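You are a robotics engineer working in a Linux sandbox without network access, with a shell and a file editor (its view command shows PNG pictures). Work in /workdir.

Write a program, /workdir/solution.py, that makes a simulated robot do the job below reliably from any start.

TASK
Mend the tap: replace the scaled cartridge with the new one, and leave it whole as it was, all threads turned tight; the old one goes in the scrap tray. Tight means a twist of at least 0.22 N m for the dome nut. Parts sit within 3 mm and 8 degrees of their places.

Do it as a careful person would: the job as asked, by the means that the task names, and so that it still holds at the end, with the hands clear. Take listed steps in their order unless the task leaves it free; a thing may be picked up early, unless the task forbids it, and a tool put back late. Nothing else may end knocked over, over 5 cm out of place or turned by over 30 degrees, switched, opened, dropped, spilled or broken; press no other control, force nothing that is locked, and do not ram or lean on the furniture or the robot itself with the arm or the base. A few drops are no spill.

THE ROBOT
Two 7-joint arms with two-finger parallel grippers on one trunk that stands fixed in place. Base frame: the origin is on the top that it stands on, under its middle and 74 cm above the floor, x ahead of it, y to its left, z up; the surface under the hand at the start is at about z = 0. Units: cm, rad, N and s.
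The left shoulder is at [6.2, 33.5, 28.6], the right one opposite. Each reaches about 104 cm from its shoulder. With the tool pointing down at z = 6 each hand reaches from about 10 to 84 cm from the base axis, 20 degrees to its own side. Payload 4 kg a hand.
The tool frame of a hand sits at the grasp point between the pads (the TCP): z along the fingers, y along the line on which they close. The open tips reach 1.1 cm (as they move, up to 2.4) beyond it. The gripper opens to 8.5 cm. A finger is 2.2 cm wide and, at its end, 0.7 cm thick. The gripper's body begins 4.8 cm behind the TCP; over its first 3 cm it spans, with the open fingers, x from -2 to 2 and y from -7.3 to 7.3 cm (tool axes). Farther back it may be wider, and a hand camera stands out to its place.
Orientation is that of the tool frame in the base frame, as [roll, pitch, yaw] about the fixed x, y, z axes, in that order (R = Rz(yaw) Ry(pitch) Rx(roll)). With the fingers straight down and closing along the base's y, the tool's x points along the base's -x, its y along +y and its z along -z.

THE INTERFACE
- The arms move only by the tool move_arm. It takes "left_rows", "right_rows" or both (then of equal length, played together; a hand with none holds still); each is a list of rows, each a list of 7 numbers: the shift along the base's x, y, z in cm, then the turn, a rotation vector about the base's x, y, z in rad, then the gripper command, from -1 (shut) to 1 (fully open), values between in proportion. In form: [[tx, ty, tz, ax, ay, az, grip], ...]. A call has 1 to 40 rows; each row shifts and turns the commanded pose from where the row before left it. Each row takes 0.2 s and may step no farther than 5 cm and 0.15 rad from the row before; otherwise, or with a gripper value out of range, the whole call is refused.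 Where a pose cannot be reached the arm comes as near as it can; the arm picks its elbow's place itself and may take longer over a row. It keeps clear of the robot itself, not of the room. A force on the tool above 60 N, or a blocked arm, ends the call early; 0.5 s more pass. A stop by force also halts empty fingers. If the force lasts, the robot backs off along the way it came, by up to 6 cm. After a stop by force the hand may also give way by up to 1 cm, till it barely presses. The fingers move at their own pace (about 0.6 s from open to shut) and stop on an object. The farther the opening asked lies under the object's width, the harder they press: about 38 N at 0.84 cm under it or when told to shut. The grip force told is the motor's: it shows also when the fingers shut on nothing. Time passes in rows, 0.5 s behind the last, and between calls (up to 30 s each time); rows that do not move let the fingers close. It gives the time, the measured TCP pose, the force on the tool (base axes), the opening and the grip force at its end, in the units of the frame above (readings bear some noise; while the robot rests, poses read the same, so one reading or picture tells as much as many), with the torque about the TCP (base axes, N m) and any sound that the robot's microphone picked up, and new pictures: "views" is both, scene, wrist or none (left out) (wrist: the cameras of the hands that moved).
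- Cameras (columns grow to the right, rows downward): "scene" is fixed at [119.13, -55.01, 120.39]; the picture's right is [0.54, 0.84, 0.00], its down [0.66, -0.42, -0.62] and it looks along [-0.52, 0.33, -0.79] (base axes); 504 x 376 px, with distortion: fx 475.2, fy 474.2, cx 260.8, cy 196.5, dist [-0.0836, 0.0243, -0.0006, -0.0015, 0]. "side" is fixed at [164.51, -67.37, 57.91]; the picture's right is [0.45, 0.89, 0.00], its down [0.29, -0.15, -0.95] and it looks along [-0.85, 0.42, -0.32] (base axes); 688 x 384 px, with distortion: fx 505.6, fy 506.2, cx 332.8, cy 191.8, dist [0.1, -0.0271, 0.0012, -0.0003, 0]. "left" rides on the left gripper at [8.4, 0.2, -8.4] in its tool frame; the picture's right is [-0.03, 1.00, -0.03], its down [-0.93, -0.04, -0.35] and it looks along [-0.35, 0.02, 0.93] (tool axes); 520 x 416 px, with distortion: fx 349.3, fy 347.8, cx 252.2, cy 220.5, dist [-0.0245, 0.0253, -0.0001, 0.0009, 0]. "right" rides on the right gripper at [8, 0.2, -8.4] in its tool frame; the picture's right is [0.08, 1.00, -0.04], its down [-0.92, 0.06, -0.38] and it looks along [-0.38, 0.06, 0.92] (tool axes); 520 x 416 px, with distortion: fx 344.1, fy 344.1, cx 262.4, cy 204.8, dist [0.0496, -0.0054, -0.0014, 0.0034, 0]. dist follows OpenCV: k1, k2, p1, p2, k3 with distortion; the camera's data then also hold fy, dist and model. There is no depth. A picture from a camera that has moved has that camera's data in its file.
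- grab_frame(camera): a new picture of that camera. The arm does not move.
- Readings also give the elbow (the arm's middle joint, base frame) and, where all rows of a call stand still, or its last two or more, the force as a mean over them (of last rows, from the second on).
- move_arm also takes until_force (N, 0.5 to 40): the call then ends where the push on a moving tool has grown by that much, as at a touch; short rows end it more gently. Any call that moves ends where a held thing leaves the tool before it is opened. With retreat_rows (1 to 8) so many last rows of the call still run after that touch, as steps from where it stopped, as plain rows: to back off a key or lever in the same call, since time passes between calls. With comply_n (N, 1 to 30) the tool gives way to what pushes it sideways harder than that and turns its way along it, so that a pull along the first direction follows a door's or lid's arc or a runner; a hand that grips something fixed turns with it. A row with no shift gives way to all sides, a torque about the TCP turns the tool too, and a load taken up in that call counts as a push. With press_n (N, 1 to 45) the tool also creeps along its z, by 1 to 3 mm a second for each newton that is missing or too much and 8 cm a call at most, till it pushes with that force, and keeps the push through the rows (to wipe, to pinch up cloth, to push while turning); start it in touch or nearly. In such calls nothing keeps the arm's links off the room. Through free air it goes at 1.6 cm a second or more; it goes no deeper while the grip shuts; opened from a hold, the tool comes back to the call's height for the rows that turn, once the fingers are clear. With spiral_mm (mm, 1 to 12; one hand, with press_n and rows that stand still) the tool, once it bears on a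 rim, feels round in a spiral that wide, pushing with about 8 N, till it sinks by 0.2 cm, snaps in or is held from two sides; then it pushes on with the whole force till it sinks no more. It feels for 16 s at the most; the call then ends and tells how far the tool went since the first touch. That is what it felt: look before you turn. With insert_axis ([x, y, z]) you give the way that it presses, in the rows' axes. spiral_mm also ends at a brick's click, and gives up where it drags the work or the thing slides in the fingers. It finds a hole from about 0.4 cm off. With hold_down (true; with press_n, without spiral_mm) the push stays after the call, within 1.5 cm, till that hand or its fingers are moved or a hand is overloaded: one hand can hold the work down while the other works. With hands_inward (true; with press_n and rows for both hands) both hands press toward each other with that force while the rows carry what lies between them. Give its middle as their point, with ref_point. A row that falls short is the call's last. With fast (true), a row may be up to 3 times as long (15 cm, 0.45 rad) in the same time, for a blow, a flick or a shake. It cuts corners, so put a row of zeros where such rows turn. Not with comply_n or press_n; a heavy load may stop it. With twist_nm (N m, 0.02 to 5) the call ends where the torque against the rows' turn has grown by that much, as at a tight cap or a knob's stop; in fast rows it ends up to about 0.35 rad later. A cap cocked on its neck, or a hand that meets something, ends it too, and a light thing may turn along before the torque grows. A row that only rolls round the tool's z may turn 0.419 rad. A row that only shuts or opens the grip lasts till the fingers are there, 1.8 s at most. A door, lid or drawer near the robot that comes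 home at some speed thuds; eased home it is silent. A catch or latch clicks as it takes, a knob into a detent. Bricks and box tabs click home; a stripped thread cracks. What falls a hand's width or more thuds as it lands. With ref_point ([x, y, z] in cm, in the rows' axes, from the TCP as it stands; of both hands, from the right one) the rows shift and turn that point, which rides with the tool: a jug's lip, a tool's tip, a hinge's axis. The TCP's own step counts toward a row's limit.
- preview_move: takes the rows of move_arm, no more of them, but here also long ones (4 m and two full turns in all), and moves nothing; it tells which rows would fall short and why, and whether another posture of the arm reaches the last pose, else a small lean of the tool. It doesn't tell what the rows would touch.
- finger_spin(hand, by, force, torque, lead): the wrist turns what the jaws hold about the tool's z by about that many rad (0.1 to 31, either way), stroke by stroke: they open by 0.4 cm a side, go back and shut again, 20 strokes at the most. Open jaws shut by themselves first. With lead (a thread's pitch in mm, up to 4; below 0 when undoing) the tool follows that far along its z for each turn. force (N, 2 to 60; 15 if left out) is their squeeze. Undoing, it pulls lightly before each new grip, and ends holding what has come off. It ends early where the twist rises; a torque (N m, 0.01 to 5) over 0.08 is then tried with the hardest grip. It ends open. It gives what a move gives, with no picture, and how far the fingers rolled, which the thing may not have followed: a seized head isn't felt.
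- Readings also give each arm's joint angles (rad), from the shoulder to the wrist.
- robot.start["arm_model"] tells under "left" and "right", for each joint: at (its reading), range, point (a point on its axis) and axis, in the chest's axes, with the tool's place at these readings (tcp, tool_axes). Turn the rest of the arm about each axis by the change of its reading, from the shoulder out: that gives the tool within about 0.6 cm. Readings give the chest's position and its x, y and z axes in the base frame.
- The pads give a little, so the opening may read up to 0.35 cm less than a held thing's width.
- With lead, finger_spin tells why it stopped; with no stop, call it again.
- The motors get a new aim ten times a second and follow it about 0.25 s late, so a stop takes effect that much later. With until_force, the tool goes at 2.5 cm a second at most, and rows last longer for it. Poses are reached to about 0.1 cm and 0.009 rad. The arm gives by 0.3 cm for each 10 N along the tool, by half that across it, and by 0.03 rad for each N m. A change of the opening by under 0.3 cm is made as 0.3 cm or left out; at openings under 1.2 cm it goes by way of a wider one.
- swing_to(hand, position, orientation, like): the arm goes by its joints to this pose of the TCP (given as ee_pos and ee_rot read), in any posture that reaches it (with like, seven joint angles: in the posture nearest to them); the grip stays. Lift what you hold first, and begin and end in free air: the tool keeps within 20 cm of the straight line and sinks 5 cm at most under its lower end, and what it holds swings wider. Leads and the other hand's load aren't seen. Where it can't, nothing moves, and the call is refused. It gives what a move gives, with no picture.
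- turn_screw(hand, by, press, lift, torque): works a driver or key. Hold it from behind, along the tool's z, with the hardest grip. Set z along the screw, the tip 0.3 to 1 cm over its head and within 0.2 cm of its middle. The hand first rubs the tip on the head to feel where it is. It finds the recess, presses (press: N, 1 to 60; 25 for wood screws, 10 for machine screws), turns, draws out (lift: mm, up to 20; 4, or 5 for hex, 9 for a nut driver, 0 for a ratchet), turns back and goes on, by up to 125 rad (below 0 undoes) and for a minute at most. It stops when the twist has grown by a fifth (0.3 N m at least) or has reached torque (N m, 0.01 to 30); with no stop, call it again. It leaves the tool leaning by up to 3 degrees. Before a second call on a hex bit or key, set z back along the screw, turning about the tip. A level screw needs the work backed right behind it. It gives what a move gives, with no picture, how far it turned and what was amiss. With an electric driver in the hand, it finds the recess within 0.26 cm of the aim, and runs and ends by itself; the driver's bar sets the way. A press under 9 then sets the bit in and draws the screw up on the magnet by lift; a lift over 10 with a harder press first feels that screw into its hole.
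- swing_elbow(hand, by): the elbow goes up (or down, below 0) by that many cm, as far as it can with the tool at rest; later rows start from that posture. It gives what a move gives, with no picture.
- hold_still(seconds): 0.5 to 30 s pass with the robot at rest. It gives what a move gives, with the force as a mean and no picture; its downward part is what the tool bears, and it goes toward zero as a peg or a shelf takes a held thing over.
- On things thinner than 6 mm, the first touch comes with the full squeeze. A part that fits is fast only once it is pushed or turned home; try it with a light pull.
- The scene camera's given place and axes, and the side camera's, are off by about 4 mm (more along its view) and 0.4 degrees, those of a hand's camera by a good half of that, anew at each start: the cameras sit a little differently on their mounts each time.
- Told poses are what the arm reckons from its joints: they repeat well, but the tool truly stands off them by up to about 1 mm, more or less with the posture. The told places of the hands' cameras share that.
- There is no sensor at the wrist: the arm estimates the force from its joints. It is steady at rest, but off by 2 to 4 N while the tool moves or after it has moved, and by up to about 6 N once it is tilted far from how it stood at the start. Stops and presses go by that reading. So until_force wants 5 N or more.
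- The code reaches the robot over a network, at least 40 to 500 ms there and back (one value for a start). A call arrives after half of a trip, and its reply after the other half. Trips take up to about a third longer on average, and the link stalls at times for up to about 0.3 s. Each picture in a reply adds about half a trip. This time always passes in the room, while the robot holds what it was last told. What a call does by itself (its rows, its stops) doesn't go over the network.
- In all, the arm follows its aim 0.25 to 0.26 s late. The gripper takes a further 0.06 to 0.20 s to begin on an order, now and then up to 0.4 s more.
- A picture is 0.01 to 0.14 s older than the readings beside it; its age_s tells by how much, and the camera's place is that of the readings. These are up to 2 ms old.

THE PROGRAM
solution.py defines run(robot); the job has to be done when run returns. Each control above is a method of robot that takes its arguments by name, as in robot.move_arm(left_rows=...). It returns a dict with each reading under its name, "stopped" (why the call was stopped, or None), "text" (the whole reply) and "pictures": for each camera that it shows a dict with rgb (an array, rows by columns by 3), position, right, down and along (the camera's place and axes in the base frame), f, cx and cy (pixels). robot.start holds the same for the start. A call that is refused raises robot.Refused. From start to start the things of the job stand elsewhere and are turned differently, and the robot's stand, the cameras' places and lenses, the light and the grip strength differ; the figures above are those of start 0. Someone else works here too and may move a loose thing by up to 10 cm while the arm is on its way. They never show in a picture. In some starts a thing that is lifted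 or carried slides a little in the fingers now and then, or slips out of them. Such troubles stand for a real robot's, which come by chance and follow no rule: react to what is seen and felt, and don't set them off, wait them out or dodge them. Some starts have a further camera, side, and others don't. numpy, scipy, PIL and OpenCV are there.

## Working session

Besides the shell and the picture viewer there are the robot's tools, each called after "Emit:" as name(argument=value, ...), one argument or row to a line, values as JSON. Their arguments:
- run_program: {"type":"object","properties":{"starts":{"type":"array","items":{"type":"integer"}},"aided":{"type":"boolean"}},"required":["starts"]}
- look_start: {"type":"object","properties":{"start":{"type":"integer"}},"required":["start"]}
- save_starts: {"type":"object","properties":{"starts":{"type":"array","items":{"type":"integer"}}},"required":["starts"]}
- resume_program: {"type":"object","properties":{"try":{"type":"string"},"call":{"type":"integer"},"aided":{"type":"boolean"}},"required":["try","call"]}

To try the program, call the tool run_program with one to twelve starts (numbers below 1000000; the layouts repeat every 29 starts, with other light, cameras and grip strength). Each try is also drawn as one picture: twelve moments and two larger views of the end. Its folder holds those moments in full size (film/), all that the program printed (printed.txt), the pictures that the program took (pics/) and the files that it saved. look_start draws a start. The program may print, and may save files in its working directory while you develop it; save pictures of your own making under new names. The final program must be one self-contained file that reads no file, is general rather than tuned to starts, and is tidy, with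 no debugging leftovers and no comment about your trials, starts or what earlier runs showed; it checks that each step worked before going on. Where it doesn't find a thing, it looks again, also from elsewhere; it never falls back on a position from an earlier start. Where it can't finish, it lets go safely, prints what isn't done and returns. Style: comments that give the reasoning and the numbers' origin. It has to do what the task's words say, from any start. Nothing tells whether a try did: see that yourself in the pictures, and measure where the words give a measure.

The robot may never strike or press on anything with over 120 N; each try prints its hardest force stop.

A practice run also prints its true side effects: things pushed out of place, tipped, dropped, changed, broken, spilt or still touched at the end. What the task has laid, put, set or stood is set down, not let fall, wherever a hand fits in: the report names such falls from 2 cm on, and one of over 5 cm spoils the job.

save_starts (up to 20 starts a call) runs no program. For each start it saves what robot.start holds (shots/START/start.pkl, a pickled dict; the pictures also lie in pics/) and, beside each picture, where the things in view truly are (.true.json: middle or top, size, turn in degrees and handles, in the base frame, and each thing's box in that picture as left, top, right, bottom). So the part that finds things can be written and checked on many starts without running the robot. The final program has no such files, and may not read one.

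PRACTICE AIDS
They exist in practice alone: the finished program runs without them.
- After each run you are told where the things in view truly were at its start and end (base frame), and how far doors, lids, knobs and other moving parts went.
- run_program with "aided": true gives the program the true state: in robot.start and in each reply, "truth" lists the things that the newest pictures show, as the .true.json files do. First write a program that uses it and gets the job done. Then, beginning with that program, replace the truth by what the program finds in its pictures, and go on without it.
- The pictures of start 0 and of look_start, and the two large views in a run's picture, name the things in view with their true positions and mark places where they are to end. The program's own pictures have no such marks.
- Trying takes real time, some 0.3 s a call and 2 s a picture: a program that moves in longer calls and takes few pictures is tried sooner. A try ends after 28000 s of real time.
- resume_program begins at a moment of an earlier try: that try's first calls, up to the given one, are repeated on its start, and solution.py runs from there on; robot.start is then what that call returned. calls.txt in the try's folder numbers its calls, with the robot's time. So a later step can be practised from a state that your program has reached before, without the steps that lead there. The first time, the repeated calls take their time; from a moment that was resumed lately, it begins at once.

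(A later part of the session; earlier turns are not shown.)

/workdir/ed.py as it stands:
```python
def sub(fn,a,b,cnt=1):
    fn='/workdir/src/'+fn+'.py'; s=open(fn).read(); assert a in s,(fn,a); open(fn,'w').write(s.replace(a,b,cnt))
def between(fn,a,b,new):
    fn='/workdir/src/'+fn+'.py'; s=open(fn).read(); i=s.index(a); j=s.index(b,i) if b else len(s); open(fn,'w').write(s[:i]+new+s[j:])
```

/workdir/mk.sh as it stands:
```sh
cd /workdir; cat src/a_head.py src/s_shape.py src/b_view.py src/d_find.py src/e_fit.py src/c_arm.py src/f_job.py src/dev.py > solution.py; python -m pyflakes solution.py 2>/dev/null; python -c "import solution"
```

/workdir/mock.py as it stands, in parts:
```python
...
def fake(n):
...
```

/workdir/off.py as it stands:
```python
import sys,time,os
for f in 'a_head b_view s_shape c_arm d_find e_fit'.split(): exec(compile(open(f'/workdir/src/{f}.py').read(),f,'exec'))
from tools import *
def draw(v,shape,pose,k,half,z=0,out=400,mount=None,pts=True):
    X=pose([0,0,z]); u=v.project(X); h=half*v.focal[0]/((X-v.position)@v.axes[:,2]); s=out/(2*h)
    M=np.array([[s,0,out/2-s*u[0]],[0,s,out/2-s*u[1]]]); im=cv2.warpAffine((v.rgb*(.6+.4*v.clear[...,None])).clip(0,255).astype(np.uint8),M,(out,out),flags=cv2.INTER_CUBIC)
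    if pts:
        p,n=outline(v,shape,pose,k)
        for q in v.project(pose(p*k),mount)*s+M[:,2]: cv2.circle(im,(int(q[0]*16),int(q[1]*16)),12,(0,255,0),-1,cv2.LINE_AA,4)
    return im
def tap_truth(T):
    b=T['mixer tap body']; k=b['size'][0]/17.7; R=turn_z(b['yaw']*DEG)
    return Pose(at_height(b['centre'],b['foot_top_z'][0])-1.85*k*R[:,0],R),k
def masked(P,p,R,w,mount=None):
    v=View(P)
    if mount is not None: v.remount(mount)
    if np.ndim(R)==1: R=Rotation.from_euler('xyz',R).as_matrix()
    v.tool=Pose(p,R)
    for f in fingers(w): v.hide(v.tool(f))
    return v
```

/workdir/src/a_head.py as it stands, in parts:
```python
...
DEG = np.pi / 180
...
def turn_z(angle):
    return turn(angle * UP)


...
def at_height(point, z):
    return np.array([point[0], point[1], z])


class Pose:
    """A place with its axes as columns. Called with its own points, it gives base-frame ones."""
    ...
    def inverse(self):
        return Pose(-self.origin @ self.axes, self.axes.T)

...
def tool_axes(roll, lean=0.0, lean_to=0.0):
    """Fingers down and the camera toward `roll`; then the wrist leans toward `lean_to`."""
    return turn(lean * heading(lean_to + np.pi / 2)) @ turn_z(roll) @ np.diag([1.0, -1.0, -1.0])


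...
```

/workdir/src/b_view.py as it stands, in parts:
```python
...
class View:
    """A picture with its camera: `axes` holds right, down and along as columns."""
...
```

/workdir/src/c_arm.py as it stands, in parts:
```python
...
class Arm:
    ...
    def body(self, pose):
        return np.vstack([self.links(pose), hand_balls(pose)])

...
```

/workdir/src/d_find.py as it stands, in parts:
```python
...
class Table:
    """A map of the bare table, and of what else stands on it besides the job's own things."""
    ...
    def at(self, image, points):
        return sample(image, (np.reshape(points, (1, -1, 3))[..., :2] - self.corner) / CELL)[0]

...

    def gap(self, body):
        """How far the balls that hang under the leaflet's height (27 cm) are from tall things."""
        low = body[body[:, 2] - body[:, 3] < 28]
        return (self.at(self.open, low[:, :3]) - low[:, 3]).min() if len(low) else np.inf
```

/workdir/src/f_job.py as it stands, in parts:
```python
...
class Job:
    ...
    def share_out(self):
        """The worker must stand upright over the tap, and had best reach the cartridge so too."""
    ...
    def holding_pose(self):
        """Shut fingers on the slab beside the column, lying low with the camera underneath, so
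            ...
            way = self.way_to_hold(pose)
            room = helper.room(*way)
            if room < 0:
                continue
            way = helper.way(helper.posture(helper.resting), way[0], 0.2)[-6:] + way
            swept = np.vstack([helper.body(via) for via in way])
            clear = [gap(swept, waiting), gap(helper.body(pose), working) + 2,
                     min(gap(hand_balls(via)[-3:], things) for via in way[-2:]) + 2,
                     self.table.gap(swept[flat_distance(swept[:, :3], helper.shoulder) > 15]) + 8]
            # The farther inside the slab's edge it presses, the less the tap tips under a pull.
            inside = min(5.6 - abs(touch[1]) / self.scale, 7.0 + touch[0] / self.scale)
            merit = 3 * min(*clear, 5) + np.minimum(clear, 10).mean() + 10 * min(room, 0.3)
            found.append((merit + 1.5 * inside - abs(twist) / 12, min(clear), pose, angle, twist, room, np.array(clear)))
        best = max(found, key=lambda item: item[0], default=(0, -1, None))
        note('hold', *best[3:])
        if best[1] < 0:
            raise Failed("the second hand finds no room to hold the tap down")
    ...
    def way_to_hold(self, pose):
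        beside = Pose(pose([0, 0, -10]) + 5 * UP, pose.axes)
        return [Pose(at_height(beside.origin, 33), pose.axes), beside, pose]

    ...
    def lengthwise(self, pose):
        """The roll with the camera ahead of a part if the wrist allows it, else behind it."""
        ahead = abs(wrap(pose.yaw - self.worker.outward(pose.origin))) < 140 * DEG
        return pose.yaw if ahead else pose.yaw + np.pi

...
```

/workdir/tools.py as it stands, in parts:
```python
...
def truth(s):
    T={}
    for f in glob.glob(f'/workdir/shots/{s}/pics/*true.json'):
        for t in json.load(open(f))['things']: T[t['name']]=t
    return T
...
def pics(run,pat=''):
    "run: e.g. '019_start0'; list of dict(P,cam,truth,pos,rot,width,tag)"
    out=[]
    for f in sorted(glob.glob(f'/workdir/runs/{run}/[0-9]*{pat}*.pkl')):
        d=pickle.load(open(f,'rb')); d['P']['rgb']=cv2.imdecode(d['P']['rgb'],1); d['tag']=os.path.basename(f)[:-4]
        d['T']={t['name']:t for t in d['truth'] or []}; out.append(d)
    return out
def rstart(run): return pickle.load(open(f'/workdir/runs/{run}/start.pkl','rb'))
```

```bash
cd /workdir && python - <<'E'
from ed import *
between('d_find','    def gap(self, body)',None,'''    def gap(self, body, slope=0.0):
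        """How far the balls that hang under the leaflet's height (27 cm) are from tall things,
        whose faces are taken to lean away by `slope`."""
        low = body[body[:, 2] - body[:, 3] < 28]
        gaps = self.at(self.open, body[:, :3]) + slope * body[:, 2] - body[:, 3]
        return gaps[body[:, 2] - body[:, 3] < 28].min(initial=np.inf)
''')
sub('d_find','        low = body[body[:, 2] - body[:, 3] < 28]\n','')
sub('f_job',') > 15]) + 8]',') > 15], 0.45) + 3]')
E
sh mk.sh; cat > t1.py <<'E'
from mock import *
for n in (3,8,9,11,13,14,25,7):
    out=[]; S.note=lambda *a: out.append(a)
    j=fake(n); T=truth(n)
    if n<12:
        for d in pics(f'019_start{n}')[:7]: T={**d['T'],**T}
        from off import masked
        st=rstart(f'019_start{n}'); views=[View(p) for p in st['pictures'].values()]+[masked(d['P'],d['pos'],d['rot'],d['width']) if d['cam']!='scene' else View(d['P']) for d in pics(f'019_start{n}')[:7]]
        j.table=Table(views,[(j.tap([1.85,0,0]),13),(j.tray,12),(j.new.pose.origin,5)])
    j.share_out(); j.worker.aim=Pose(at_height(j.tap.origin,j.safe),tool_axes(j.lengthwise(j.tap))); h=j.holding_pose()
    L=T['mixer tap leaflet']; Lp=Pose(at_height(L['centre'],j.level),turn_z(L['yaw']*DEG)); sg=np.sign(Lp.inverse()(j.tap.origin)[1])
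    pts=np.array([[x,sg*(9.65-13.4*t),26.5*t] for x in np.linspace(-21,21,22) for t in np.linspace(0,1,16)])
    print(n,out[-1][1:3],out[-1][4].round(1),'true gap',[round(gap(j.helper.body(p),np.c_[Lp(pts),np.zeros(len(pts))]),1) for p in j.way_to_hold(h)],Lp.inverse()(j.tap.origin).round())
E
python t1.py
```

```text
3 (110, 0) [ 6.6 10.  10.4  8.6] true gap [np.float64(15.7), np.float64(6.2), np.float64(6.7)] [  1. -39.   0.]
8 (110, 0) [ 6.6 10.   9.8 14.3] true gap [np.float64(18.5), np.float64(11.6), np.float64(9.1)] [ 12. -44.   0.]
9 (115, 0) [ 6.   9.9 10.  10.8] true gap [np.float64(11.8), np.float64(6.6), np.float64(6.1)] [ -9. -41.   0.]
11 (75, 0) [ 6.4  9.5 10.9 10.8] true gap [np.float64(15.1), np.float64(5.9), np.float64(6.3)] [ -7. -39.   0.]
13 (110, 0) [ 6.5 10.1 10.7 12.3] true gap [np.float64(14.0), np.float64(9.8), np.float64(7.4)] [  2. -42.   0.]
14 (105, 0) [ 6.7  9.9 11.  11. ] true gap [np.float64(8.8), np.float64(6.8), np.float64(5.0)] [-13. -42.   0.]
25 (110, 0) [ 6.4  9.9 10.3 10.6] true gap [np.float64(20.5), np.float64(10.2), np.float64(8.9)] [ 22. -43.   0.]
7 (65, 0) [ 6.3  9.4  9.9 17.4] true gap [np.float64(21.7), np.float64(12.1), np.float64(13.3)] [-17. -45.   0.]
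```

Emit:
run_program(
  starts=[0,1,2,3,4,17],
  aided=true,
)

```text
start 0: the program ran to its end; ended at 642 s after 316 calls; force stops 0; side effects: none; picture: runs/021_start0/film.png
truly, at the start (base frame, cm): mixer tap body middle [59.0, -16.0, 5.4], turned 19.0 degrees; new cartridge middle [39.5, -16.4, 3.2], turned -15.0 degrees; dome nut middle [57.3, -16.6, 11.0], turned -52.0 degrees; tap lever middle [59.9, -15.7, 14.0], turned 19.0 degrees; scrap tray top [81.8, -3.4, 0.4], turned 16.0 degrees; mixer tap leaflet middle [45.0, 24.6, 13.3], turned 5.0 degrees
truly, at the end (base frame, cm): mixer tap body middle [58.7, -16.7, 5.4], turned 4.0 degrees; new cartridge middle [57.0, -16.8, 11.1], turned 4.0 degrees; dome nut middle [56.9, -16.8, 10.8], turned 80.0 degrees; tap lever middle [47.7, -28.0, 1.2], turned -109.0 degrees; scaled cartridge middle [82.6, -3.3, 3.6], turned 132.0 degrees; scrap tray top [81.8, -3.4, 0.4], turned 16.0 degrees
The tap is mended.
calls 316 pics 39 cpu 7

start 1: the program ran to its end; ended at 305 s after 148 calls; force stops 0; side effects: none; picture: runs/021_start1/film.png
truly, at the start (base frame, cm): mixer tap body middle [27.7, 2.6, 5.1], turned 71.0 degrees; new cartridge middle [13.0, -14.5, 2.7], turned 90.0 degrees; dome nut middle [27.1, 0.7, 11.1], turned -84.0 degrees; tap lever middle [28.0, 3.6, 14.4], turned 71.0 degrees; scaled cartridge middle [27.1, 0.9, 11.3], turned 71.0 degrees; scrap tray top [22.5, 36.4, -0.3], turned 52.0 degrees; scrap tray middle [22.5, 36.4, 0.3], turned 52.0 degrees
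truly, at the end (base frame, cm): mixer tap body middle [25.3, 6.1, 5.1], turned 59.0 degrees; new cartridge middle [13.0, -14.5, 2.7], turned 90.0 degrees; dome nut middle [24.4, -14.3, 0.8], turned -70.0 degrees; tap lever middle [25.5, -24.7, 0.5], turned -71.0 degrees; scaled cartridge middle [24.3, 4.6, 11.4], turned 58.0 degrees; scrap tray top [22.5, 36.4, -0.3], turned 52.0 degrees; scrap tray middle [22.5, 36.4, 0.3], turned 52.0 degrees
Not done: remove_cartridge the old cartridge is not felt on the tap
calls 148 pics 21 cpu 3

start 2: the program ran to its end; ended at 535 s after 295 calls; force stops 0; side effects: none; picture: runs/021_start2/film.png
truly, at the start (base frame, cm): mixer tap body middle [29.3, 4.3, 4.8], turned 88.0 degrees; new cartridge middle [16.2, -15.2, 2.6], turned 72.0 degrees; dome nut middle [29.2, 2.4, 10.3], turned -140.0 degrees; tap lever middle [29.3, 5.2, 13.3], turned 88.0 degrees; scrap tray top [21.4, 34.8, -0.2], turned 69.0 degrees; scrap tray middle [21.4, 34.8, 0.6], turned 69.0 degrees
truly, at the end (base frame, cm): mixer tap body middle [36.2, 5.6, 4.8], turned 84.0 degrees; new cartridge middle [36.0, 3.9, 10.5], turned 84.0 degrees; dome nut middle [36.0, 3.7, 10.2], turned 88.0 degrees; tap lever middle [25.7, -19.9, 0.6], turned 110.0 degrees; scrap tray top [21.4, 34.8, -0.2], turned 69.0 degrees; scrap tray middle [21.4, 34.8, 0.6], turned 69.0 degrees; teal bottle boot middle [15.6, 18.0, -25.6], turned 122.0 degrees
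Not done: fit_nut the left arm fell short: out of reach
calls 295 pics 33 cpu 5

start 3: the program ran to its end; ended at 456 s after 228 calls; force stops 0; side effects: none; picture: runs/021_start3/film.png
truly, at the start (base frame, cm): mixer tap body middle [47.6, 24.6, 4.9], turned -177.0 degrees; new cartridge middle [72.2, 21.9, 2.6], turned 148.0 degrees; dome nut middle [49.5, 24.7, 10.6], turned -58.0 degrees; tap lever middle [46.6, 24.6, 13.7], turned -177.0 degrees; scrap tray top [23.8, 20.6, -0.2], turned 175.0 degrees; mixer tap leaflet middle [53.4, -14.1, 12.6], turned -175.0 degrees; scrap tray middle [23.8, 20.6, 0.5], turned 175.0 degrees
truly, at the end (base frame, cm): mixer tap body middle [47.4, 24.7, 4.9], turned -179.0 degrees; new cartridge middle [49.2, 24.8, 10.8], turned -179.0 degrees; dome nut middle [46.0, 0.1, 0.8], turned -56.0 degrees; tap lever middle [61.7, 34.4, 0.6], turned -175.0 degrees; scaled cartridge middle [24.0, 20.9, 3.1], turned 54.0 degrees; scrap tray top [23.8, 20.6, -0.2], turned 175.0 degrees; mixer tap leaflet middle [53.4, -14.1, 12.6], turned -175.0 degrees; scrap tray middle [23.8, 20.6, 0.6], turned 175.0 degrees; baby muslin middle [19.3, -71.3, 13.4], its own corners [[31.9, -56.3, 13.4], [4.2, -58.7, 13.5], [7.2, -85.9, 13.4], [33.9, -83.9, 13.5]], 100% lying open; ironing board middle [16.3, -71.6, -30.8], turned -175.0 degrees
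CRASH ~~~~~~~~~^^^^^^^^^^^^
  File "solution.py", line 877, in grip_point
    return pose([0, 0, part.grip * self.scale + finger_tips(part.width * self.scale)])
TypeError: 'NoneType' object is not callable

calls 228 pics 32 cpu 5

start 4: the program ran to its end; ended at 395 s after 190 calls; force stops 0; side effects: none; picture: runs/021_start4/film.png
truly, at the start (base frame, cm): mixer tap body middle [56.3, 14.3, 5.2], turned 169.0 degrees; new cartridge middle [76.4, -1.7, 3.0], turned -175.0 degrees; dome nut middle [58.1, 14.0, 10.8], turned -123.0 degrees; tap lever middle [55.3, 14.5, 13.9], turned 169.0 degrees; scaled cartridge middle [58.0, 14.0, 11.0], turned 169.0 degrees; scrap tray top [28.6, 7.4, 0.2], turned 133.0 degrees; mixer tap leaflet middle [42.9, -30.9, 13.0], turned 174.0 degrees; scrap tray middle [28.6, 7.4, 1.0], turned 133.0 degrees
truly, at the end (base frame, cm): mixer tap body middle [56.3, 14.4, 5.2], turned 170.0 degrees; new cartridge middle [70.8, -4.0, 3.0], turned -175.0 degrees; dome nut middle [53.2, -8.4, 1.2], turned 72.0 degrees; tap lever middle [46.1, 0.9, 1.0], turned 136.0 degrees; scaled cartridge middle [29.1, 7.9, 3.4], turned 34.0 degrees; scrap tray top [28.6, 7.4, 0.2], turned 133.0 degrees; baby muslin middle [-5.3, -73.5, 13.8], its own corners [[11.7, -63.7, 13.8], [-15.2, -56.5, 13.9], [-21.6, -83.2, 13.8], [4.3, -90.3, 13.9]], 100% lying open; mixer tap leaflet middle [42.9, -30.9, 13.0], turned 174.0 degrees
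Not done: fit_cartridge the jaws shut to 0.0 cm, which is not the new cartridge
calls 190 pics 27 cpu 4

start 17: the program ran to its end; ended at 116 s after 63 calls; force stops 0; side effects: mixer body is still touched; mixer lever is still touched; picture: runs/021_start17/film.png
truly, at the start (base frame, cm): mixer tap body middle [26.5, -30.7, 5.4], turned 13.0 degrees; new cartridge middle [18.7, -20.9, 3.0], turned -9.0 degrees; dome nut middle [24.5, -31.1, 11.1], turned 13.0 degrees; tap lever middle [27.4, -30.5, 14.5], turned 13.0 degrees; scrap tray top [68.1, -9.8, 0.1], turned 12.0 degrees; mixer tap leaflet middle [42.5, 24.2, 13.0], turned 22.0 degrees; scrap tray middle [68.1, -9.8, 0.8], turned 12.0 degrees
truly, at the end (base frame, cm): mixer tap body middle [26.5, -30.7, 5.4], turned 13.0 degrees; new cartridge middle [18.7, -20.9, 3.0], turned -9.0 degrees; dome nut middle [24.5, -31.1, 11.1], turned 13.0 degrees; tap lever middle [27.4, -30.5, 14.5], turned 13.0 degrees; scrap tray top [68.1, -9.8, 0.1], turned 12.0 degrees
Not done: remove_lever the left arm fell short: stopped in row 20 (left hand): the arm was blocked; the commanded pose is now the measured one
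calls 63 pics 15 cpu 2
```

```bash
cd /workdir; cat > lg.sh <<'E'
# lg.sh run from to : log lines between call numbers
awk -v a=$2 -v b=$3 '/^[0-9]+ /{n=$1} n>=a && n<=b' runs/$1/log.txt | sed 's/; the commanded pose is now the measured one/;cmd=meas/; s#/step##; s/  */ /g; s/, /,/g' | cut -c1-${4:-200}
E
grep -E "^##|PIC" runs/021_start0/log.txt | sed 's/, /,/g' | cut -c1-170 | tail -n +14
```

```text
39 PIC 012_measure_tap 
## measure [np.float64(0.39),np.float64(0.21)] [57.25,-16.56,-0.02] 18.85 99.29 [0.16,0.13,0.06] [-0.02,-0.31,0.08]
42 PIC 013_remove_lever-pull-over_tap-check_tap 
## tap 0.39 [57.23,-16.59,-0.02] 19.4 moved [-0.02,-0.04,0.0]
## gauge lever 17.53 0.16
## hold 65 0 0.63 [5.94,9.93,9.7,12.73]
## touch [0.01,-0.02,0.23]
63 PIC 014_remove_lever-pull-check_tap 
## tap 0.36 [57.25,-16.59,-0.02] 19.37 moved [0.01,-0.0,0.0]
70 PIC 015_remove_lever-pull-pull_off-check_tap body [58.8,-16.2,5.4] y18.0 t0 | dome nut [57.0,-16.8,11.0] y-53.0 t0 | tap lever [60.0,-15.7,18.6] y19.0 t1
## load lever 0.53 [0.01,0.0,2.59] [-0.1,0.02,0.0] [1.43,0.64,-0.16]
## tap 0.28 [57.02,-16.75,-0.02] 18.94 moved [-0.23,-0.16,0.0]
## parking lever [42.01,-1.77,2.57] 6 [13.329999923706055]
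77 PIC 016_remove_lever-set_down tap lever [44.2,0.0,18.5] y41.0 t1
## load lever 0.49 [0.01,0.0,2.59] [0.23,0.05,-0.21] [-0.68,2.98,1.15]
## setdown [0.0,-0.01,-0.06]
85 PIC 017_remove_nut-over_tap-check_tap tap lever [44.2,0.1,1.2] y40.0 t0 | scaled cartridge [57.2,-16.7,11.1] y18.0 t0
## tap 0.4 [57.02,-16.74,-0.02] 18.41 moved [-0.0,0.01,0.0]
## gauge dome nut 14.72 0.29
## undo 1 0.08
## undo 2 0.07
## undo 3 0.09
## undo 4 0.1
## undo 5 0.34
123 PIC 018_remove_nut-check_tap body [58.7,-16.1,5.4] y18.0 t0 | dome nut [57.0,-16.7,18.9] y78.0 t0 | scaled cartridge [57.1,-16.7,11.1] y18.0 t0
## load dome nut 0.54 [0.06,0.0,2.54] [0.09,0.06,-0.49] [0.28,-1.14,0.19]
## tap 0.25 [56.99,-16.73,-0.02] 18.74 moved [-0.03,0.01,0.0]
## parking dome nut [29.46,-1.79,2.52] 6 [15.489999771118164]
127 PIC 019_remove_nut-set_down dome nut [29.5,-1.8,19.0] y28.0 t0
## load dome nut 0.65 [0.06,0.0,2.54] [0.06,0.08,-0.51] [0.47,-0.82,0.25]
## setdown [0.03,0.03,-0.26]
135 PIC 020_remove_cartridge-pull-over_tap-check_tap dome nut [29.5,-1.8,1.4] y28.0 t0
## tap 0.26 [56.92,-16.7,-0.02] 18.03 moved [-0.07,0.04,0.0]
## gauge old cartridge 16.65 0.18
## hold 55 0 0.33 [5.65,8.95,8.24,13.9]
## touch [0.05,0.02,0.24]
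156 PIC 021_remove_cartridge-pull-check_tap 
## tap 0.26 [56.93,-16.67,-0.02] 18.12 moved [0.02,0.02,0.0]
163 PIC 022_remove_cartridge-pull-pull_off-check_tap body [58.5,-16.3,5.4] y18.0 t0 | scaled cartridge [57.0,-16.6,17.4] y18.0 t1
## load old cartridge 0.36 [0.02,0.0,5.79] [0.08,-0.0,-0.05] [0.91,1.55,-0.13]
## tap 0.33 [56.66,-16.8,-0.02] 17.79 moved [-0.27,-0.12,0.0]
171 PIC 023_scrap_cartridge scaled cartridge [77.0,-5.3,17.5] y126.0 t18
## tray [82.04,-3.5,1.8] [array([81.80168152,-3.30808735, 1.77748696])]
173 PIC 024_scrap_cartridge-set_down 
## load old cartridge 0.35 [0.02,0.0,5.79] [0.06,0.01,-0.15] [0.7,0.56,0.22]
## setdown [0.03,0.01,-0.18]
178 PIC 025_scrap_cartridge scaled cartridge [82.6,-3.3,3.6] y132.0 t0
181 PIC 026_fit_cartridge-fetch-find 
## see new cartridge 0.55 [39.38,-16.29,-0.02] -15.44
185 PIC 027_fit_cartridge-fetch 
## see new cartridge 0.35 [39.36,-16.34,-0.02] -15.67
193 PIC 028_fit_cartridge-put_on-over_tap-check_tap new cartridge [56.8,-16.8,17.3] y18.0 t0
## load new cartridge 0.46 [-0.02,0.0,5.73] [0.07,0.06,-0.05] [0.2,0.95,-0.06]
## tap 0.34 [56.69,-16.73,-0.02] 17.8 moved [0.03,0.06,0.0]
## put_on new cartridge 2.48
## spiral new cartridge 0.13
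## press 0.13
## gauge new cartridge 16.65 0.18
## gauge new cartridge 16.66 0.19
## HOME new cartridge 0.01
210 PIC 029_fit_cartridge-check_home-check_tap new cartridge [56.8,-16.8,11.1] y18.0 t0
## tap 0.31 [56.69,-16.83,-0.02] 18.41 moved [0.0,-0.09,0.0]
212 PIC 030_fit_nut-fetch-find 
## see dome nut 0.53 [29.46,-1.71,-0.02] -0.12
216 PIC 031_fit_nut-fetch 
## see dome nut 0.37 [29.49,-1.83,-0.02] -0.41
225 PIC 032_fit_nut-put_on-over_tap-check_tap dome nut [56.7,-16.9,18.7] y130.0 t0
## load dome nut 0.53 [0.02,0.0,2.54] [0.17,0.07,-0.26] [0.06,-0.91,0.09]
## tap 0.21 [56.67,-16.61,-0.02] 16.47 moved [-0.03,0.21,0.0]
## put_on dome nut 0.6
## do up 1 [0.01,-0.05,-0.07]
## do up 2 [0.04,-0.11,-0.1]
## do up 3 [0.02,-0.07,-0.19]
## do up 4 [0.02,-0.12,-0.3]
## do up 5 [0.0,-0.05,-0.4]
## do up 6 [0.02,-0.11,-0.44]
## do up 7 [0.18,0.02,-0.48]
278 PIC 033_fit_nut-check_tap body [58.9,-16.4,5.4] y0.0 t0 | new cartridge [57.1,-16.4,11.1] y1.0 t0 | dome nut [57.0,-16.4,10.8] y76.0 t0
## tap 0.16 [56.94,-16.36,-0.02] 17.2 moved [0.27,0.25,0.0]
## gauge dome nut 14.58 0.15
## HOME dome nut -0.14
283 PIC 034_fit_nut-check_home-check_tap 
## tap 0.15 [56.93,-16.37,-0.02] 17.33 moved [-0.01,-0.01,0.0]
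288 PIC 035_fit_lever-fetch-find 
## see lever 0.45 [42.07,-1.71,-0.02] 39.37
291 PIC 036_fit_lever-fetch 
## see lever 0.47 [42.08,-1.73,-0.02] 40.87
298 PIC 037_fit_lever-put_on-over_tap-check_tap tap lever [59.6,-15.6,18.5] y17.0 t0
## load lever 0.55 [0.01,0.0,2.54] [-0.09,0.03,0.08] [0.12,0.55,-0.21]
## tap 0.1 [56.77,-16.45,-0.02] 15.67 moved [-0.16,-0.08,0.0]
## put_on lever 1.54
## spiral lever 1.38
## gauge lever 18.2 0.83
## gauge lever 16.64 -0.73
## HOME lever -0.89
314 PIC 038_fit_lever-check_home-check_tap body [58.7,-16.7,5.4] y4.0 t0 | new cartridge [57.0,-16.8,11.1] y4.0 t0 | dome nut [56.9,-16.8,10.8] y80.0 t0 | tap lever [47.7
## tap 0.1 [56.59,-16.3,-0.02] 15.02 moved [-0.18,0.15,0.0]
```

```bash
cd /workdir && sh lg.sh 021_start17 36 70
```

```text
36 67.3 measure_tap/travel/swing l [24.2,-23.31,23.6] roll 36.9 F [-2.0,-1.0,-1.0] T 0.13 w 8.51 [1.2,0.5,-0.0,1.5,0.0,0.8,-1.9] 
37 PIC 011_measure_tap 
38 69.9 measure_tap/travel/swing l [25.81,-27.69,24.96] roll 37.7 F [-1.4,-2.4,-1.0] T -0.08 w 8.51 [1.2,0.7,-0.0,1.1,0.0,1.2,-1.9] 
39 72.0 measure_tap/travel/swing l [26.16,-29.47,24.97] roll 38.1 F [-1.2,-1.7,-0.3] T -0.02 w 8.51 [1.3,0.9,0.0,0.7,-0.0,1.5,-1.9] 
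40 PIC 012_measure_tap 
## measure [np.float64(0.44),np.float64(0.25)] [24.5,-31.15,-0.15] 12.62 104.54 [-0.14,-0.03,-0.04] [0.16,0.18,0.12]
41 75.1 over_tap/travel/swing l [24.52,-31.15,20.74] roll 12.8 F [-3.1,-1.2,-2.3] T 0.13 w 8.51 [1.3,1.0,-0.0,0.6,0.0,1.6,-1.5] 
42 PIC 013_remove_lever-pull-over_tap-check_tap 
## tap 0.31 [24.47,-31.17,-0.15] 12.32 moved [-0.03,-0.03,0.0]
43 77.2 gauge/jaws l [24.52,-31.13,20.71] roll 12.8 F [-3.3,-1.3,-2.3] T 0.13 w 0.0 
44 78.4 gauge/move l [24.44,-31.22,19.51] roll 12.8 F [-1.3,0.0,-0.4] T 0.09 w 0.0 
45 81.3 feel/move l [24.45,-31.19,18.12] roll 12.8 F [-1.3,-0.5,0.9] T 0.0 w 0.0 {'until_force': 7} 
## gauge lever 18.12 0.08
46 82.5 rise/move l [24.44,-31.19,20.69] roll 12.8 F [-1.6,0.1,-1.2] T 0.05 w 0.0 
## hold 245 0 0.11 [6.21,9.4,10.03,13.82]
47 84.5 hold_tap/jaws r [22.0,-60.68,39.99] roll -59.9 F [-2.8,-0.4,1.2] T -0.07 w 0.0 
48 86.7 hold_tap/travel/swing r [21.49,-44.41,33.0] roll -103.2 F [-1.4,-1.5,0.9] T -0.06 w 0.0 [-1.3,0.2,0.0,1.9,-0.4,1.8,-0.4] 
49 89.3 hold_tap/move r [21.48,-44.43,16.19] roll -103.0 F [-1.4,0.3,0.0] T 0.07 w 0.0 
50 90.4 pull/hold_tap/swing r [21.48,-44.45,16.23] roll -103.1 F [-1.8,0.9,0.0] T 0.03 w 0.0 [-1.3,0.6,0.0,2.1,-0.4,1.3,-0.2] 
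51 93.8 hold_tap/move r [23.14,-36.72,6.02] roll -103.1 F [-1.9,0.0,1.6] T -0.01 w 0.0 
52 95.9 feel/move r [23.23,-36.81,5.27] roll -103.0 F [-2.5,-0.5,0.7] T -0.04 w 0.0 {'until_force': 7} 
## touch [0.02,-0.07,0.15]
53 97.3 pull/hold_tap r [23.21,-36.81,5.26] roll -102.9 F [-2.3,-3.5,16.6] T -0.03 w 0.0 
54 98.7 pull/hold_tap r [23.2,-36.84,5.24] roll -102.6 F [0.6,-4.8,32.6] T -0.16 w 0.0 
55 99.7 pull/hold_tap r [23.21,-36.85,5.24] roll -102.9 F [-2.4,-3.3,34.7] T -0.17 w 0.0 
56 100.7 pull/hold_tap r [23.2,-36.86,5.23] roll -102.8 F [-3.2,-1.8,36.2] T -0.22 w 0.0 
57 102.3 pull/jaws l [24.43,-31.17,20.83] roll 12.8 F [-1.7,0.5,-0.4] T 0.01 w 5.45 
58 PIC 014_remove_lever-pull-check_tap 
## tap 0.32 [24.41,-31.19,-0.15] 12.21 moved [-0.06,-0.01,0.0]
59 103.9 take/jaws l [24.43,-31.17,20.82] roll 12.8 F [-1.7,0.5,-0.4] T 0.0 w 5.45 
60 105.1 take/move l [24.44,-31.21,18.47] roll 12.8 F [-0.5,-1.2,-1.1] T 0.04 w 5.45 
61 108.1 feel/move l [24.36,-31.18,15.82] roll 12.8 F [-1.0,0.4,-0.1] T 0.05 w 5.45 {'until_force': 7} 
62 110.1 take/jaws l [24.34,-31.18,15.87] roll 12.8 F [-2.6,2.2,1.4] T 0.07 w 3.83 
63 115.4 pull/pull_off l [24.35,-31.2,15.91] roll 12.8 F [-2.7,-0.6,-4.7] T 0.05 w 3.83 ['stops so far: 1','stopped in row 20 (left hand): the arm was blocked;cmd=meas']
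```

```bash
cd /workdir && sh lg.sh 021_start0 262 277 230; echo; sh lg.sh 021_start1 76 135 170 | grep -v "regrip_nut/move"
```

```text
262 528.7 fit_nut/regrip_nut r [56.69,-16.65,12.16] roll 102.7 F [0.1,2.0,-0.7] T 0.05 w 5.87 
263 530.4 regrip_nut/jaws r [56.65,-16.63,12.17] roll 102.5 F [0.1,2.1,0.0] T 0.04 w 4.93 
264 531.9 fit_nut r [56.65,-16.63,12.17] roll 102.6 F [-3.2,0.6,12.6] T 0.03 w 4.93 
265 537.1 fit_nut r [56.71,-16.79,12.06] roll -67.7 F [-3.4,-2.6,13.4] T 0.02 w 4.93 {'twist_nm': 0.5} 
## do up 6 [0.02,-0.11,-0.44]
266 538.1 fit_nut/move r [56.71,-16.79,12.06] roll -67.7 F [1.9,0.0,-0.2] T 0.06 w 4.93 
267 539.4 regrip_nut/jaws r [56.66,-16.77,12.05] roll -67.7 F [-0.2,2.2,-0.2] T -0.03 w 5.83 
268 540.4 regrip_nut/move r [56.63,-16.6,12.03] roll -67.7 F [-0.7,1.6,1.0] T 0.05 w 5.83 
269 544.1 fit_nut/regrip_nut r [56.66,-16.66,12.08] roll 102.8 F [-1.6,3.0,-0.9] T 0.06 w 5.83 
270 545.9 regrip_nut/jaws r [56.66,-16.67,12.08] roll 102.6 F [-1.6,2.6,-1.0] T 0.15 w 4.9 
271 547.3 fit_nut r [56.66,-16.67,12.08] roll 102.6 F [-4.3,0.8,12.9] T 0.11 w 4.9 
272 551.5 fit_nut r [56.87,-16.66,12.02] roll -8.9 F [-1.7,3.8,-1.2] T 0.07 w 4.9 {'twist_nm': 0.5} ['stopped in row 15 (right hand): the torque grew by the amount asked;cmd=meas']
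## do up 7 [0.18,0.02,-0.48]
273 554.0 fit_nut r [56.94,-16.45,12.01] roll -11.9 F [0.1,0.3,1.0] T -0.01 w 4.9 {'twist_nm': 0.7,'press_n': 15} ['stopped in row 5 (right hand): the torque grew by the amount asked;cmd=meas']
274 555.6 fit_nut r [57.01,-16.36,11.99] roll -13.6 F [-2.5,-1.2,0.5] T -0.12 w 4.82 {'twist_nm': 0.7,'press_n': 15} ['stopped in row 4 (right hand): the torque grew by the amount asked;cmd=meas']
275 556.7 fit_nut/move r [57.01,-16.37,11.99] roll -13.3 F [0.6,2.6,0.7] T 0.12 w 4.82 
276 557.9 release/jaws r [57.01,-16.35,11.99] roll -13.3 F [-0.6,3.0,-2.2] T 0.08 w 6.48 
277 560.0 rise/move r [56.83,-16.31,19.81] roll -13.2 F [-1.7,2.0,-2.8] T 0.04 w 6.48 

76 145.4 set_down/move l [24.59,-21.71,3.18] roll -71.2 F [0.0,0.1,-0.9] T -0.19 w 3.92 
77 148.0 feel/move l [24.61,-21.74,2.0] roll -71.2 F [0.6,-0.3,-0.2] T -0.05 w 3.92 {'until_force': 7} 
## setdown [0.03,0.03,-0.02]
78 149.2 release/jaws l [24.61,-21.74,2.0] roll -71.2 F [0.6,-0.1,1.6] T -0.03 w 5.53 
79 152.6 rise/move l [24.62,-21.7,20.93] roll -71.2 F [1.1,-1.4,-0.3] T -0.11 w 5.53 
80 154.8 over_tap/travel l [24.62,-21.77,20.89] roll -157.7 F [0.3,-0.7,0.8] T -0.22 w 5.53 
81 157.0 over_tap/travel/swing l [26.88,-11.24,21.0] roll -152.6 F [-0.3,-1.2,0.6] T -0.19 w 5.53 [1.2,0.5,0.0,1.5,0.0,1.2,1.5] 
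82 158.9 over_tap/travel/swing l [27.09,0.71,20.99] roll -141.8 F [0.4,-0.5,0.7] T -0.13 w 5.53 [1.0,0.3,0.0,1.8,-0.0,1.0,1.5] 
83 PIC 017_remove_nut-over_tap-check_tap tap lever [25.5,-24.7,0.5] y-71.0 t0
## tap 0.48 [27.13,0.79,-0.62] 71.41 moved [0.05,0.08,0.0]
84 160.8 gauge/jaws l [27.09,0.74,20.94] roll -141.8 F [0.2,-0.3,1.0] T -0.17 w 2.92 
85 162.6 gauge/move l [27.09,0.82,16.36] roll -141.8 F [0.3,-0.3,1.9] T 0.0 w 2.92 
86 165.2 feel/move l [27.12,0.8,14.98] roll -141.8 F [0.7,-0.8,1.8] T 0.02 w 2.92 {'until_force': 7} 
## gauge dome nut 14.98 0.11
87 166.2 remove_nut l [27.13,0.75,16.01] roll -141.8 F [0.7,-0.7,1.1] T -0.09 w 2.92 
88 167.7 take/jaws l [27.11,0.83,15.97] roll -141.8 F [0.5,-0.5,0.7] T -0.11 w 6.8 
89 168.7 take/move l [27.14,0.77,15.3] roll -141.8 F [0.6,-0.3,0.4] T -0.02 w 6.8 
90 172.3 feel/move l [27.16,0.74,12.02] roll -141.8 F [0.1,-0.3,1.0] T 0.05 w 6.8 {'until_force': 7} 
91 174.2 take/jaws l [27.14,0.75,12.04] roll -141.8 F [-3.3,4.5,6.0] T 0.11 w 5.33 
92 175.9 remove_nut l [27.11,0.76,12.03] roll -141.8 F [-1.1,2.9,26.6] T 0.01 w 5.33 
93 181.1 remove_nut l [27.12,0.76,12.09] roll 27.9 F [-2.6,4.4,19.8] T -0.16 w 5.33 
## undo 1 0.05
94 182.1 remove_nut/move l [27.07,0.77,12.08] roll 27.9 F [0.1,-1.5,9.1] T -0.06 w 5.33 
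95 183.3 regrip_nut/jaws l [27.14,0.74,12.07] roll 28.3 F [0.8,0.2,1.0] T -0.06 w 6.19 
97 187.5 remove_nut/regrip_nut l [27.11,0.79,12.14] roll -142.0 F [-0.4,-0.2,1.1] T -0.05 w 6.19 
98 189.4 regrip_nut/jaws l [27.02,0.89,12.13] roll -142.1 F [-1.2,2.6,6.8] T -0.07 w 5.27 
99 194.6 remove_nut l [26.91,0.77,12.24] roll 28.0 F [-2.8,0.1,-6.7] T -0.05 w 5.27 
## undo 2 0.11
100 195.6 remove_nut/move l [26.91,0.77,12.24] roll 28.1 F [0.2,1.7,0.0] T -0.02 w 5.27 
101 196.9 regrip_nut/jaws l [26.89,0.75,12.24] roll 28.1 F [0.8,0.2,0.5] T 0.02 w 6.28 
103 201.1 remove_nut/regrip_nut l [27.17,0.84,12.21] roll -142.0 F [-1.1,-0.2,1.0] T -0.07 w 6.28 
104 203.1 regrip_nut/jaws l [27.02,0.9,12.24] roll -141.9 F [-2.3,3.2,2.8] T 0.0 w 5.33 
105 208.3 remove_nut l [26.87,0.77,12.35] roll 28.1 F [-3.5,-0.8,-4.6] T 0.02 w 5.33 
## undo 3 0.11
106 209.3 remove_nut/move l [26.87,0.77,12.35] roll 28.3 F [-1.2,1.6,0.8] T 0.03 w 5.33 
107 210.9 regrip_nut/jaws l [26.87,0.77,12.35] roll 28.3 F [-0.7,0.6,0.4] T 0.14 w 6.32 
109 215.2 remove_nut/regrip_nut l [27.16,0.78,12.29] roll -141.9 F [-0.7,-0.7,0.4] T -0.04 w 6.32 
110 217.2 regrip_nut/jaws l [27.03,0.91,12.28] roll -141.8 F [-2.4,3.9,2.0] T -0.05 w 5.33 
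111 222.4 remove_nut l [26.87,0.76,12.38] roll 28.1 F [-1.1,-1.7,-5.4] T -0.23 w 5.33 
## undo 4 0.1
112 223.4 remove_nut/move l [26.87,0.76,12.38] roll 28.2 F [1.1,-0.4,0.9] T -0.22 w 5.33 
113 224.6 regrip_nut/jaws l [26.87,0.77,12.38] roll 28.2 F [1.1,0.0,1.0] T -0.19 w 6.28 
115 228.9 remove_nut/regrip_nut l [27.15,0.82,12.37] roll -141.6 F [-0.3,0.2,1.6] T -0.27 w 6.28 
116 230.9 regrip_nut/jaws l [27.04,0.92,12.35] roll -141.7 F [-1.7,3.3,1.9] T -0.28 w 5.33 
117 236.1 remove_nut l [27.15,0.63,12.43] roll 28.6 F [-1.4,-4.4,-7.9] T -0.09 w 5.33 
## undo 5 0.08
118 237.1 remove_nut/move l [27.14,0.63,12.43] roll 28.6 F [-1.0,-0.1,0.4] T -0.02 w 5.33 
119 238.5 regrip_nut/jaws l [27.14,0.64,12.43] roll 28.5 F [0.3,-0.1,0.4] T -0.1 w 6.28 
121 242.9 remove_nut/regrip_nut l [27.15,0.79,12.41] roll -141.9 F [-0.5,-0.3,0.8] T -0.04 w 6.28 
122 244.8 regrip_nut/jaws l [27.19,0.67,12.4] roll -141.6 F [1.0,-2.3,1.3] T -0.08 w 5.33 
123 250.0 remove_nut l [27.08,0.84,12.48] roll 28.5 F [-0.4,0.9,-5.1] T -0.22 w 5.33 
## undo 6 0.08
124 251.0 remove_nut/move l [27.08,0.84,12.47] roll 28.5 F [-0.8,1.7,0.6] T -0.24 w 5.33 
125 252.4 regrip_nut/jaws l [27.08,0.83,12.48] roll 28.4 F [-0.1,0.2,1.2] T -0.25 w 6.19 
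127 256.8 remove_nut/regrip_nut l [27.18,0.74,12.45] roll -142.0 F [0.3,-0.3,0.8] T 0.01 w 6.19 
128 258.7 regrip_nut/jaws l [27.07,0.86,12.51] roll -141.5 F [-1.0,1.5,0.9] T 0.01 w 5.27 
129 263.9 remove_nut l [27.08,0.8,12.79] roll 28.7 F [-2.2,-0.6,-1.1] T -0.24 w 5.27 
## undo 7 0.28
130 265.6 feel/move l [27.16,0.78,13.86] roll 28.7 F [0.2,0.4,0.2] T -0.22 w 5.27 {'until_force': 7} 
131 268.0 remove_nut l [27.11,0.81,17.85] roll 28.7 F [0.0,-0.1,-1.0] T -0.07 w 5.27 
132 269.4 rise/move l [27.17,0.83,20.99] roll 28.7 F [-0.5,-0.5,-1.1] T -0.15 w 5.27 
133 PIC 018_remove_nut-check_tap body [27.6,2.7,5.1] y71.0 t0 | dome nut [27.2,0.8,20.1] y27.0 t0 | scaled cartridge [27.0,0.9,11.3] y71.0 t0
## load dome nut 0.51 [-0.02,0.0,2.47] [0.07,0.0,-0.33] [-0.34,-0.2,-0.2]
## tap 0.29 [26.97,0.86,-0.62] 71.08 moved [-0.16,0.07,0.0]
## parking dome nut [24.48,-14.15,1.85] 2.77 [6.650000095367432]
134 272.8 set_down/travel l [27.14,0.8,20.91] roll -96.1 F [-1.4,-0.5,-0.5] T -0.01 w 5.27 
135 278.6 set_down/travel/swing l [21.21,-0.33,20.9] roll -94.9 F [-1.2,-0.2,0.2] T -0.09 w 5.27 [1.2,0.5,-0.0,1.6,0.1,1.4,0.4] 
```

```bash
cd /workdir && sh lg.sh 021_start1 134 150 200; echo; grep -E "^##|PIC" runs/021_start2/log.txt | sed 's/, /,/g' | cut -c1-190 | tail -n +28; tail -4 runs/021_start2/log.txt | cut -c1-300
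```

```text
134 272.8 set_down/travel l [27.14,0.8,20.91] roll -96.1 F [-1.4,-0.5,-0.5] T -0.01 w 5.27 
135 278.6 set_down/travel/swing l [21.21,-0.33,20.9] roll -94.9 F [-1.2,-0.2,0.2] T -0.09 w 5.27 [1.2,0.5,-0.0,1.6,0.1,1.4,0.4] 
136 280.3 set_down/travel/swing l [20.58,-4.6,20.87] roll -81.4 F [-1.3,-0.2,1.5] T -0.17 w 5.27 [1.2,0.6,0.0,1.5,0.0,1.4,0.2] 
137 282.1 set_down/travel/swing l [24.52,-14.2,20.92] roll -68.5 F [-0.3,0.2,-0.3] T -0.11 w 5.27 [1.2,0.5,0.0,1.4,-0.0,1.2,0.0] 
138 PIC 019_remove_nut-set_down body [25.3,6.1,5.1] y59.0 t0 | dome nut [24.4,-14.3,20.1] y-70.0 t0 | scaled cartridge [24.3,4.6,11.4] y58.0 t4
## load dome nut 0.52 [-0.02,0.0,2.47] [0.02,0.02,-0.38] [-0.68,-0.32,-0.28]
139 285.9 set_down/move l [24.49,-14.1,3.03] roll -68.4 F [0.0,-0.2,1.0] T -0.19 w 5.27 
140 288.5 feel/move l [24.5,-14.19,1.65] roll -68.5 F [-0.6,-0.1,2.6] T -0.14 w 5.27 {'until_force': 7} 
## setdown [0.02,-0.04,-0.2]
141 289.9 release/jaws l [24.5,-14.19,1.64] roll -68.5 F [-0.6,-0.3,2.1] T -0.14 w 6.84 
142 293.4 rise/move l [24.52,-14.14,20.95] roll -68.5 F [0.2,-0.6,-0.8] T -0.1 w 6.84 
143 295.9 over_tap/travel l [24.47,-14.17,20.88] roll 35.9 F [-0.1,-0.2,0.6] T -0.19 w 6.84 
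144 298.1 over_tap/travel/swing l [26.97,0.85,20.94] roll 48.1 F [-0.5,-0.7,0.9] T -0.13 w 6.84 [1.0,0.3,0.0,1.9,0.0,1.0,-1.8] 
145 PIC 020_remove_cartridge-pull-over_tap-check_tap dome nut [24.4,-14.3,0.8] y-70.0 t0
## tap 0.09 [26.82,1.07,-0.62] 71.18 moved [-0.15,0.21,0.0]
146 300.2 gauge/jaws l [26.99,0.89,20.93] roll 48.1 F [-0.5,-0.8,1.2] T -0.13 w 0.0 
147 301.6 gauge/move l [26.82,1.13,18.53] roll 48.1 F [-0.5,-1.5,1.0] T -0.09 w 0.0 
148 304.5 feel/move l [26.87,1.07,16.06] roll 48.1 F [0.0,-0.8,0.8] T -0.05 w 0.0 {'until_force': 7} 

## load lever 0.6 [-0.04,0.0,2.56] [-0.12,-0.02,0.16] [-0.71,3.67,-0.13]
## setdown [-0.01,0.02,-0.09]
84 PIC 017_remove_nut-over_tap-check_tap tap lever [25.7,-19.9,0.6] y110.0 t0
## tap 0.47 [29.23,2.46,-0.47] 88.36 moved [-0.0,0.01,0.0]
## gauge dome nut 14.11 0.23
## undo 1 -0.3
## undo 2 0.13
## undo 3 0.12
## undo 4 0.14
## undo 5 0.13
## undo 6 0.1
## undo 7 0.47
134 PIC 018_remove_nut-check_tap body [29.2,4.3,4.8] y88.0 t0 | dome nut [29.1,2.4,18.2] y-28.0 t0 | scaled cartridge [29.2,2.6,10.5] y88.0 t0
## load dome nut 0.67 [-0.02,0.0,2.58] [0.13,0.01,-0.34] [-0.03,-0.55,0.25]
## tap 0.38 [29.2,2.48,-0.47] 88.2 moved [-0.04,0.01,0.0]
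## parking dome nut [24.19,-30.05,2.11] 2.67 [11.800000190734863]
139 PIC 019_remove_nut-set_down dome nut [24.1,-30.2,18.0] y-141.0 t4
## load dome nut 0.66 [-0.02,0.0,2.58] [0.07,-0.01,-0.29] [-0.15,-4.6,0.05]
## setdown [-0.03,-0.03,-0.01]
147 PIC 020_remove_cartridge-pull-over_tap-check_tap dome nut [24.2,-30.2,0.8] y-141.0 t0
## tap 0.4 [29.22,2.47,-0.47] 88.21 moved [0.02,-0.01,0.0]
## gauge old cartridge 16.12 0.22
## hold 210 0 0.38 [6.1,9.6,8.44,28.48]
## touch [0.02,-0.04,0.07]
164 PIC 021_remove_cartridge-pull-check_tap teat tray [0.0,-6.5,-23.0] y63.0 t0
## tap 0.38 [29.23,2.46,-0.47] 88.17 moved [0.0,-0.0,0.0]
171 PIC 022_remove_cartridge-pull-pull_off-check_tap scaled cartridge [29.1,2.6,16.7] y88.0 t2
## load old cartridge 0.52 [0.03,0.0,5.72] [0.04,-0.14,-0.04] [2.36,0.57,-0.36]
## tap 0.47 [28.95,2.5,-0.47] 87.86 moved [-0.27,0.04,0.0]
180 PIC 023_scrap_cartridge scaled cartridge [27.2,35.1,16.8] y-108.0 t19
## tray [21.85,34.6,1.8] [array([21.51241112,34.78290558, 1.32628705])]
182 PIC 024_scrap_cartridge-set_down 
## load old cartridge 0.51 [0.03,0.0,5.72] [0.04,-0.14,-0.02] [2.03,0.15,-0.69]
## setdown [-0.01,0.03,-0.14]
187 PIC 025_scrap_cartridge scaled cartridge [21.4,34.6,3.0] y-126.0 t0
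191 PIC 026_fit_cartridge-fetch-find 
## see new cartridge 0.56 [16.21,-15.33,-0.47] 72.02
195 PIC 027_fit_cartridge-fetch 
## see new cartridge 0.6 [16.17,-15.27,-0.47] 71.76
202 PIC 028_fit_cartridge-put_on-over_tap-check_tap new cartridge [28.9,2.6,16.5] y88.0 t0
## load new cartridge 0.53 [0.04,0.0,5.73] [-0.06,-0.03,0.04] [-0.15,0.83,-0.18]
## tap 0.43 [29.13,2.28,-0.47] 88.25 moved [0.18,-0.22,0.0]
## put_on new cartridge 1.9
## spiral new cartridge 0.16
## press 0.13
## gauge new cartridge 16.13 0.23
## gauge new cartridge 16.11 0.21
## HOME new cartridge -0.01
219 PIC 029_fit_cartridge-check_home-check_tap new cartridge [29.2,2.6,10.5] y88.0 t0
## tap 0.38 [29.16,2.39,-0.47] 88.32 moved [0.03,0.1,0.0]
223 PIC 030_fit_nut-fetch-find 
## see dome nut 0.6 [24.25,-30.25,-0.47] 0.01
228 PIC 031_fit_nut-fetch 
## see dome nut 0.35 [24.22,-30.19,-0.47] 0.19
236 PIC 032_fit_nut-put_on-over_tap-check_tap dome nut [29.1,2.4,18.0] y-148.0 t0
## load dome nut 0.68 [-0.03,0.0,2.56] [0.05,-0.0,-0.17] [-0.24,-0.28,0.01]
## tap 0.4 [29.14,2.38,-0.47] 88.21 moved [-0.02,-0.01,0.0]
## put_on dome nut 0.65
## do up 1 [-0.08,-0.02,-0.14]
## do up 2 [-0.1,-0.08,-0.38]
## do up 3 [-0.06,-0.05,-0.4]
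## do up 4 [-0.14,-0.1,-0.56]
## do up 5 [-0.15,-0.14,-0.69]
## do up 6 [-0.13,-0.11,-0.71]
## do up 7 [-0.15,-0.1,-0.78]
## do up 8 [-0.32,-0.12,-1.38]
292 527.8 fit_nut/move/step l [28.41, 2.03, 8.46] roll -161.3 F [-11.4, -3.1, 13.3] T 0.18 w 0.0    
293 529.6 regrip_nut/jaws/step l [28.38, 2.01, 8.43] roll -161.4 F [0.4, 0.9, 0.0] T -0.05 w 5.76    
294 530.6 regrip_nut/move/step l [29.39, 2.74, 10.81] roll -161.7 F [-5.6, 0.9, -4.7] T -0.07 w 5.76    
295 534.8 fit_nut/regrip_nut/step l [29.52, 2.74, 11.03] roll 55.4 F [-0.1, 1.3, -0.7] T -0.04 w 5.76    ['left hand out of reach, approached as far as the arm can: row 9 (row 9: joint 6, 7 at its end (1 is at the shoulder); short by 0.2 cm and 0.122 rad)']
```

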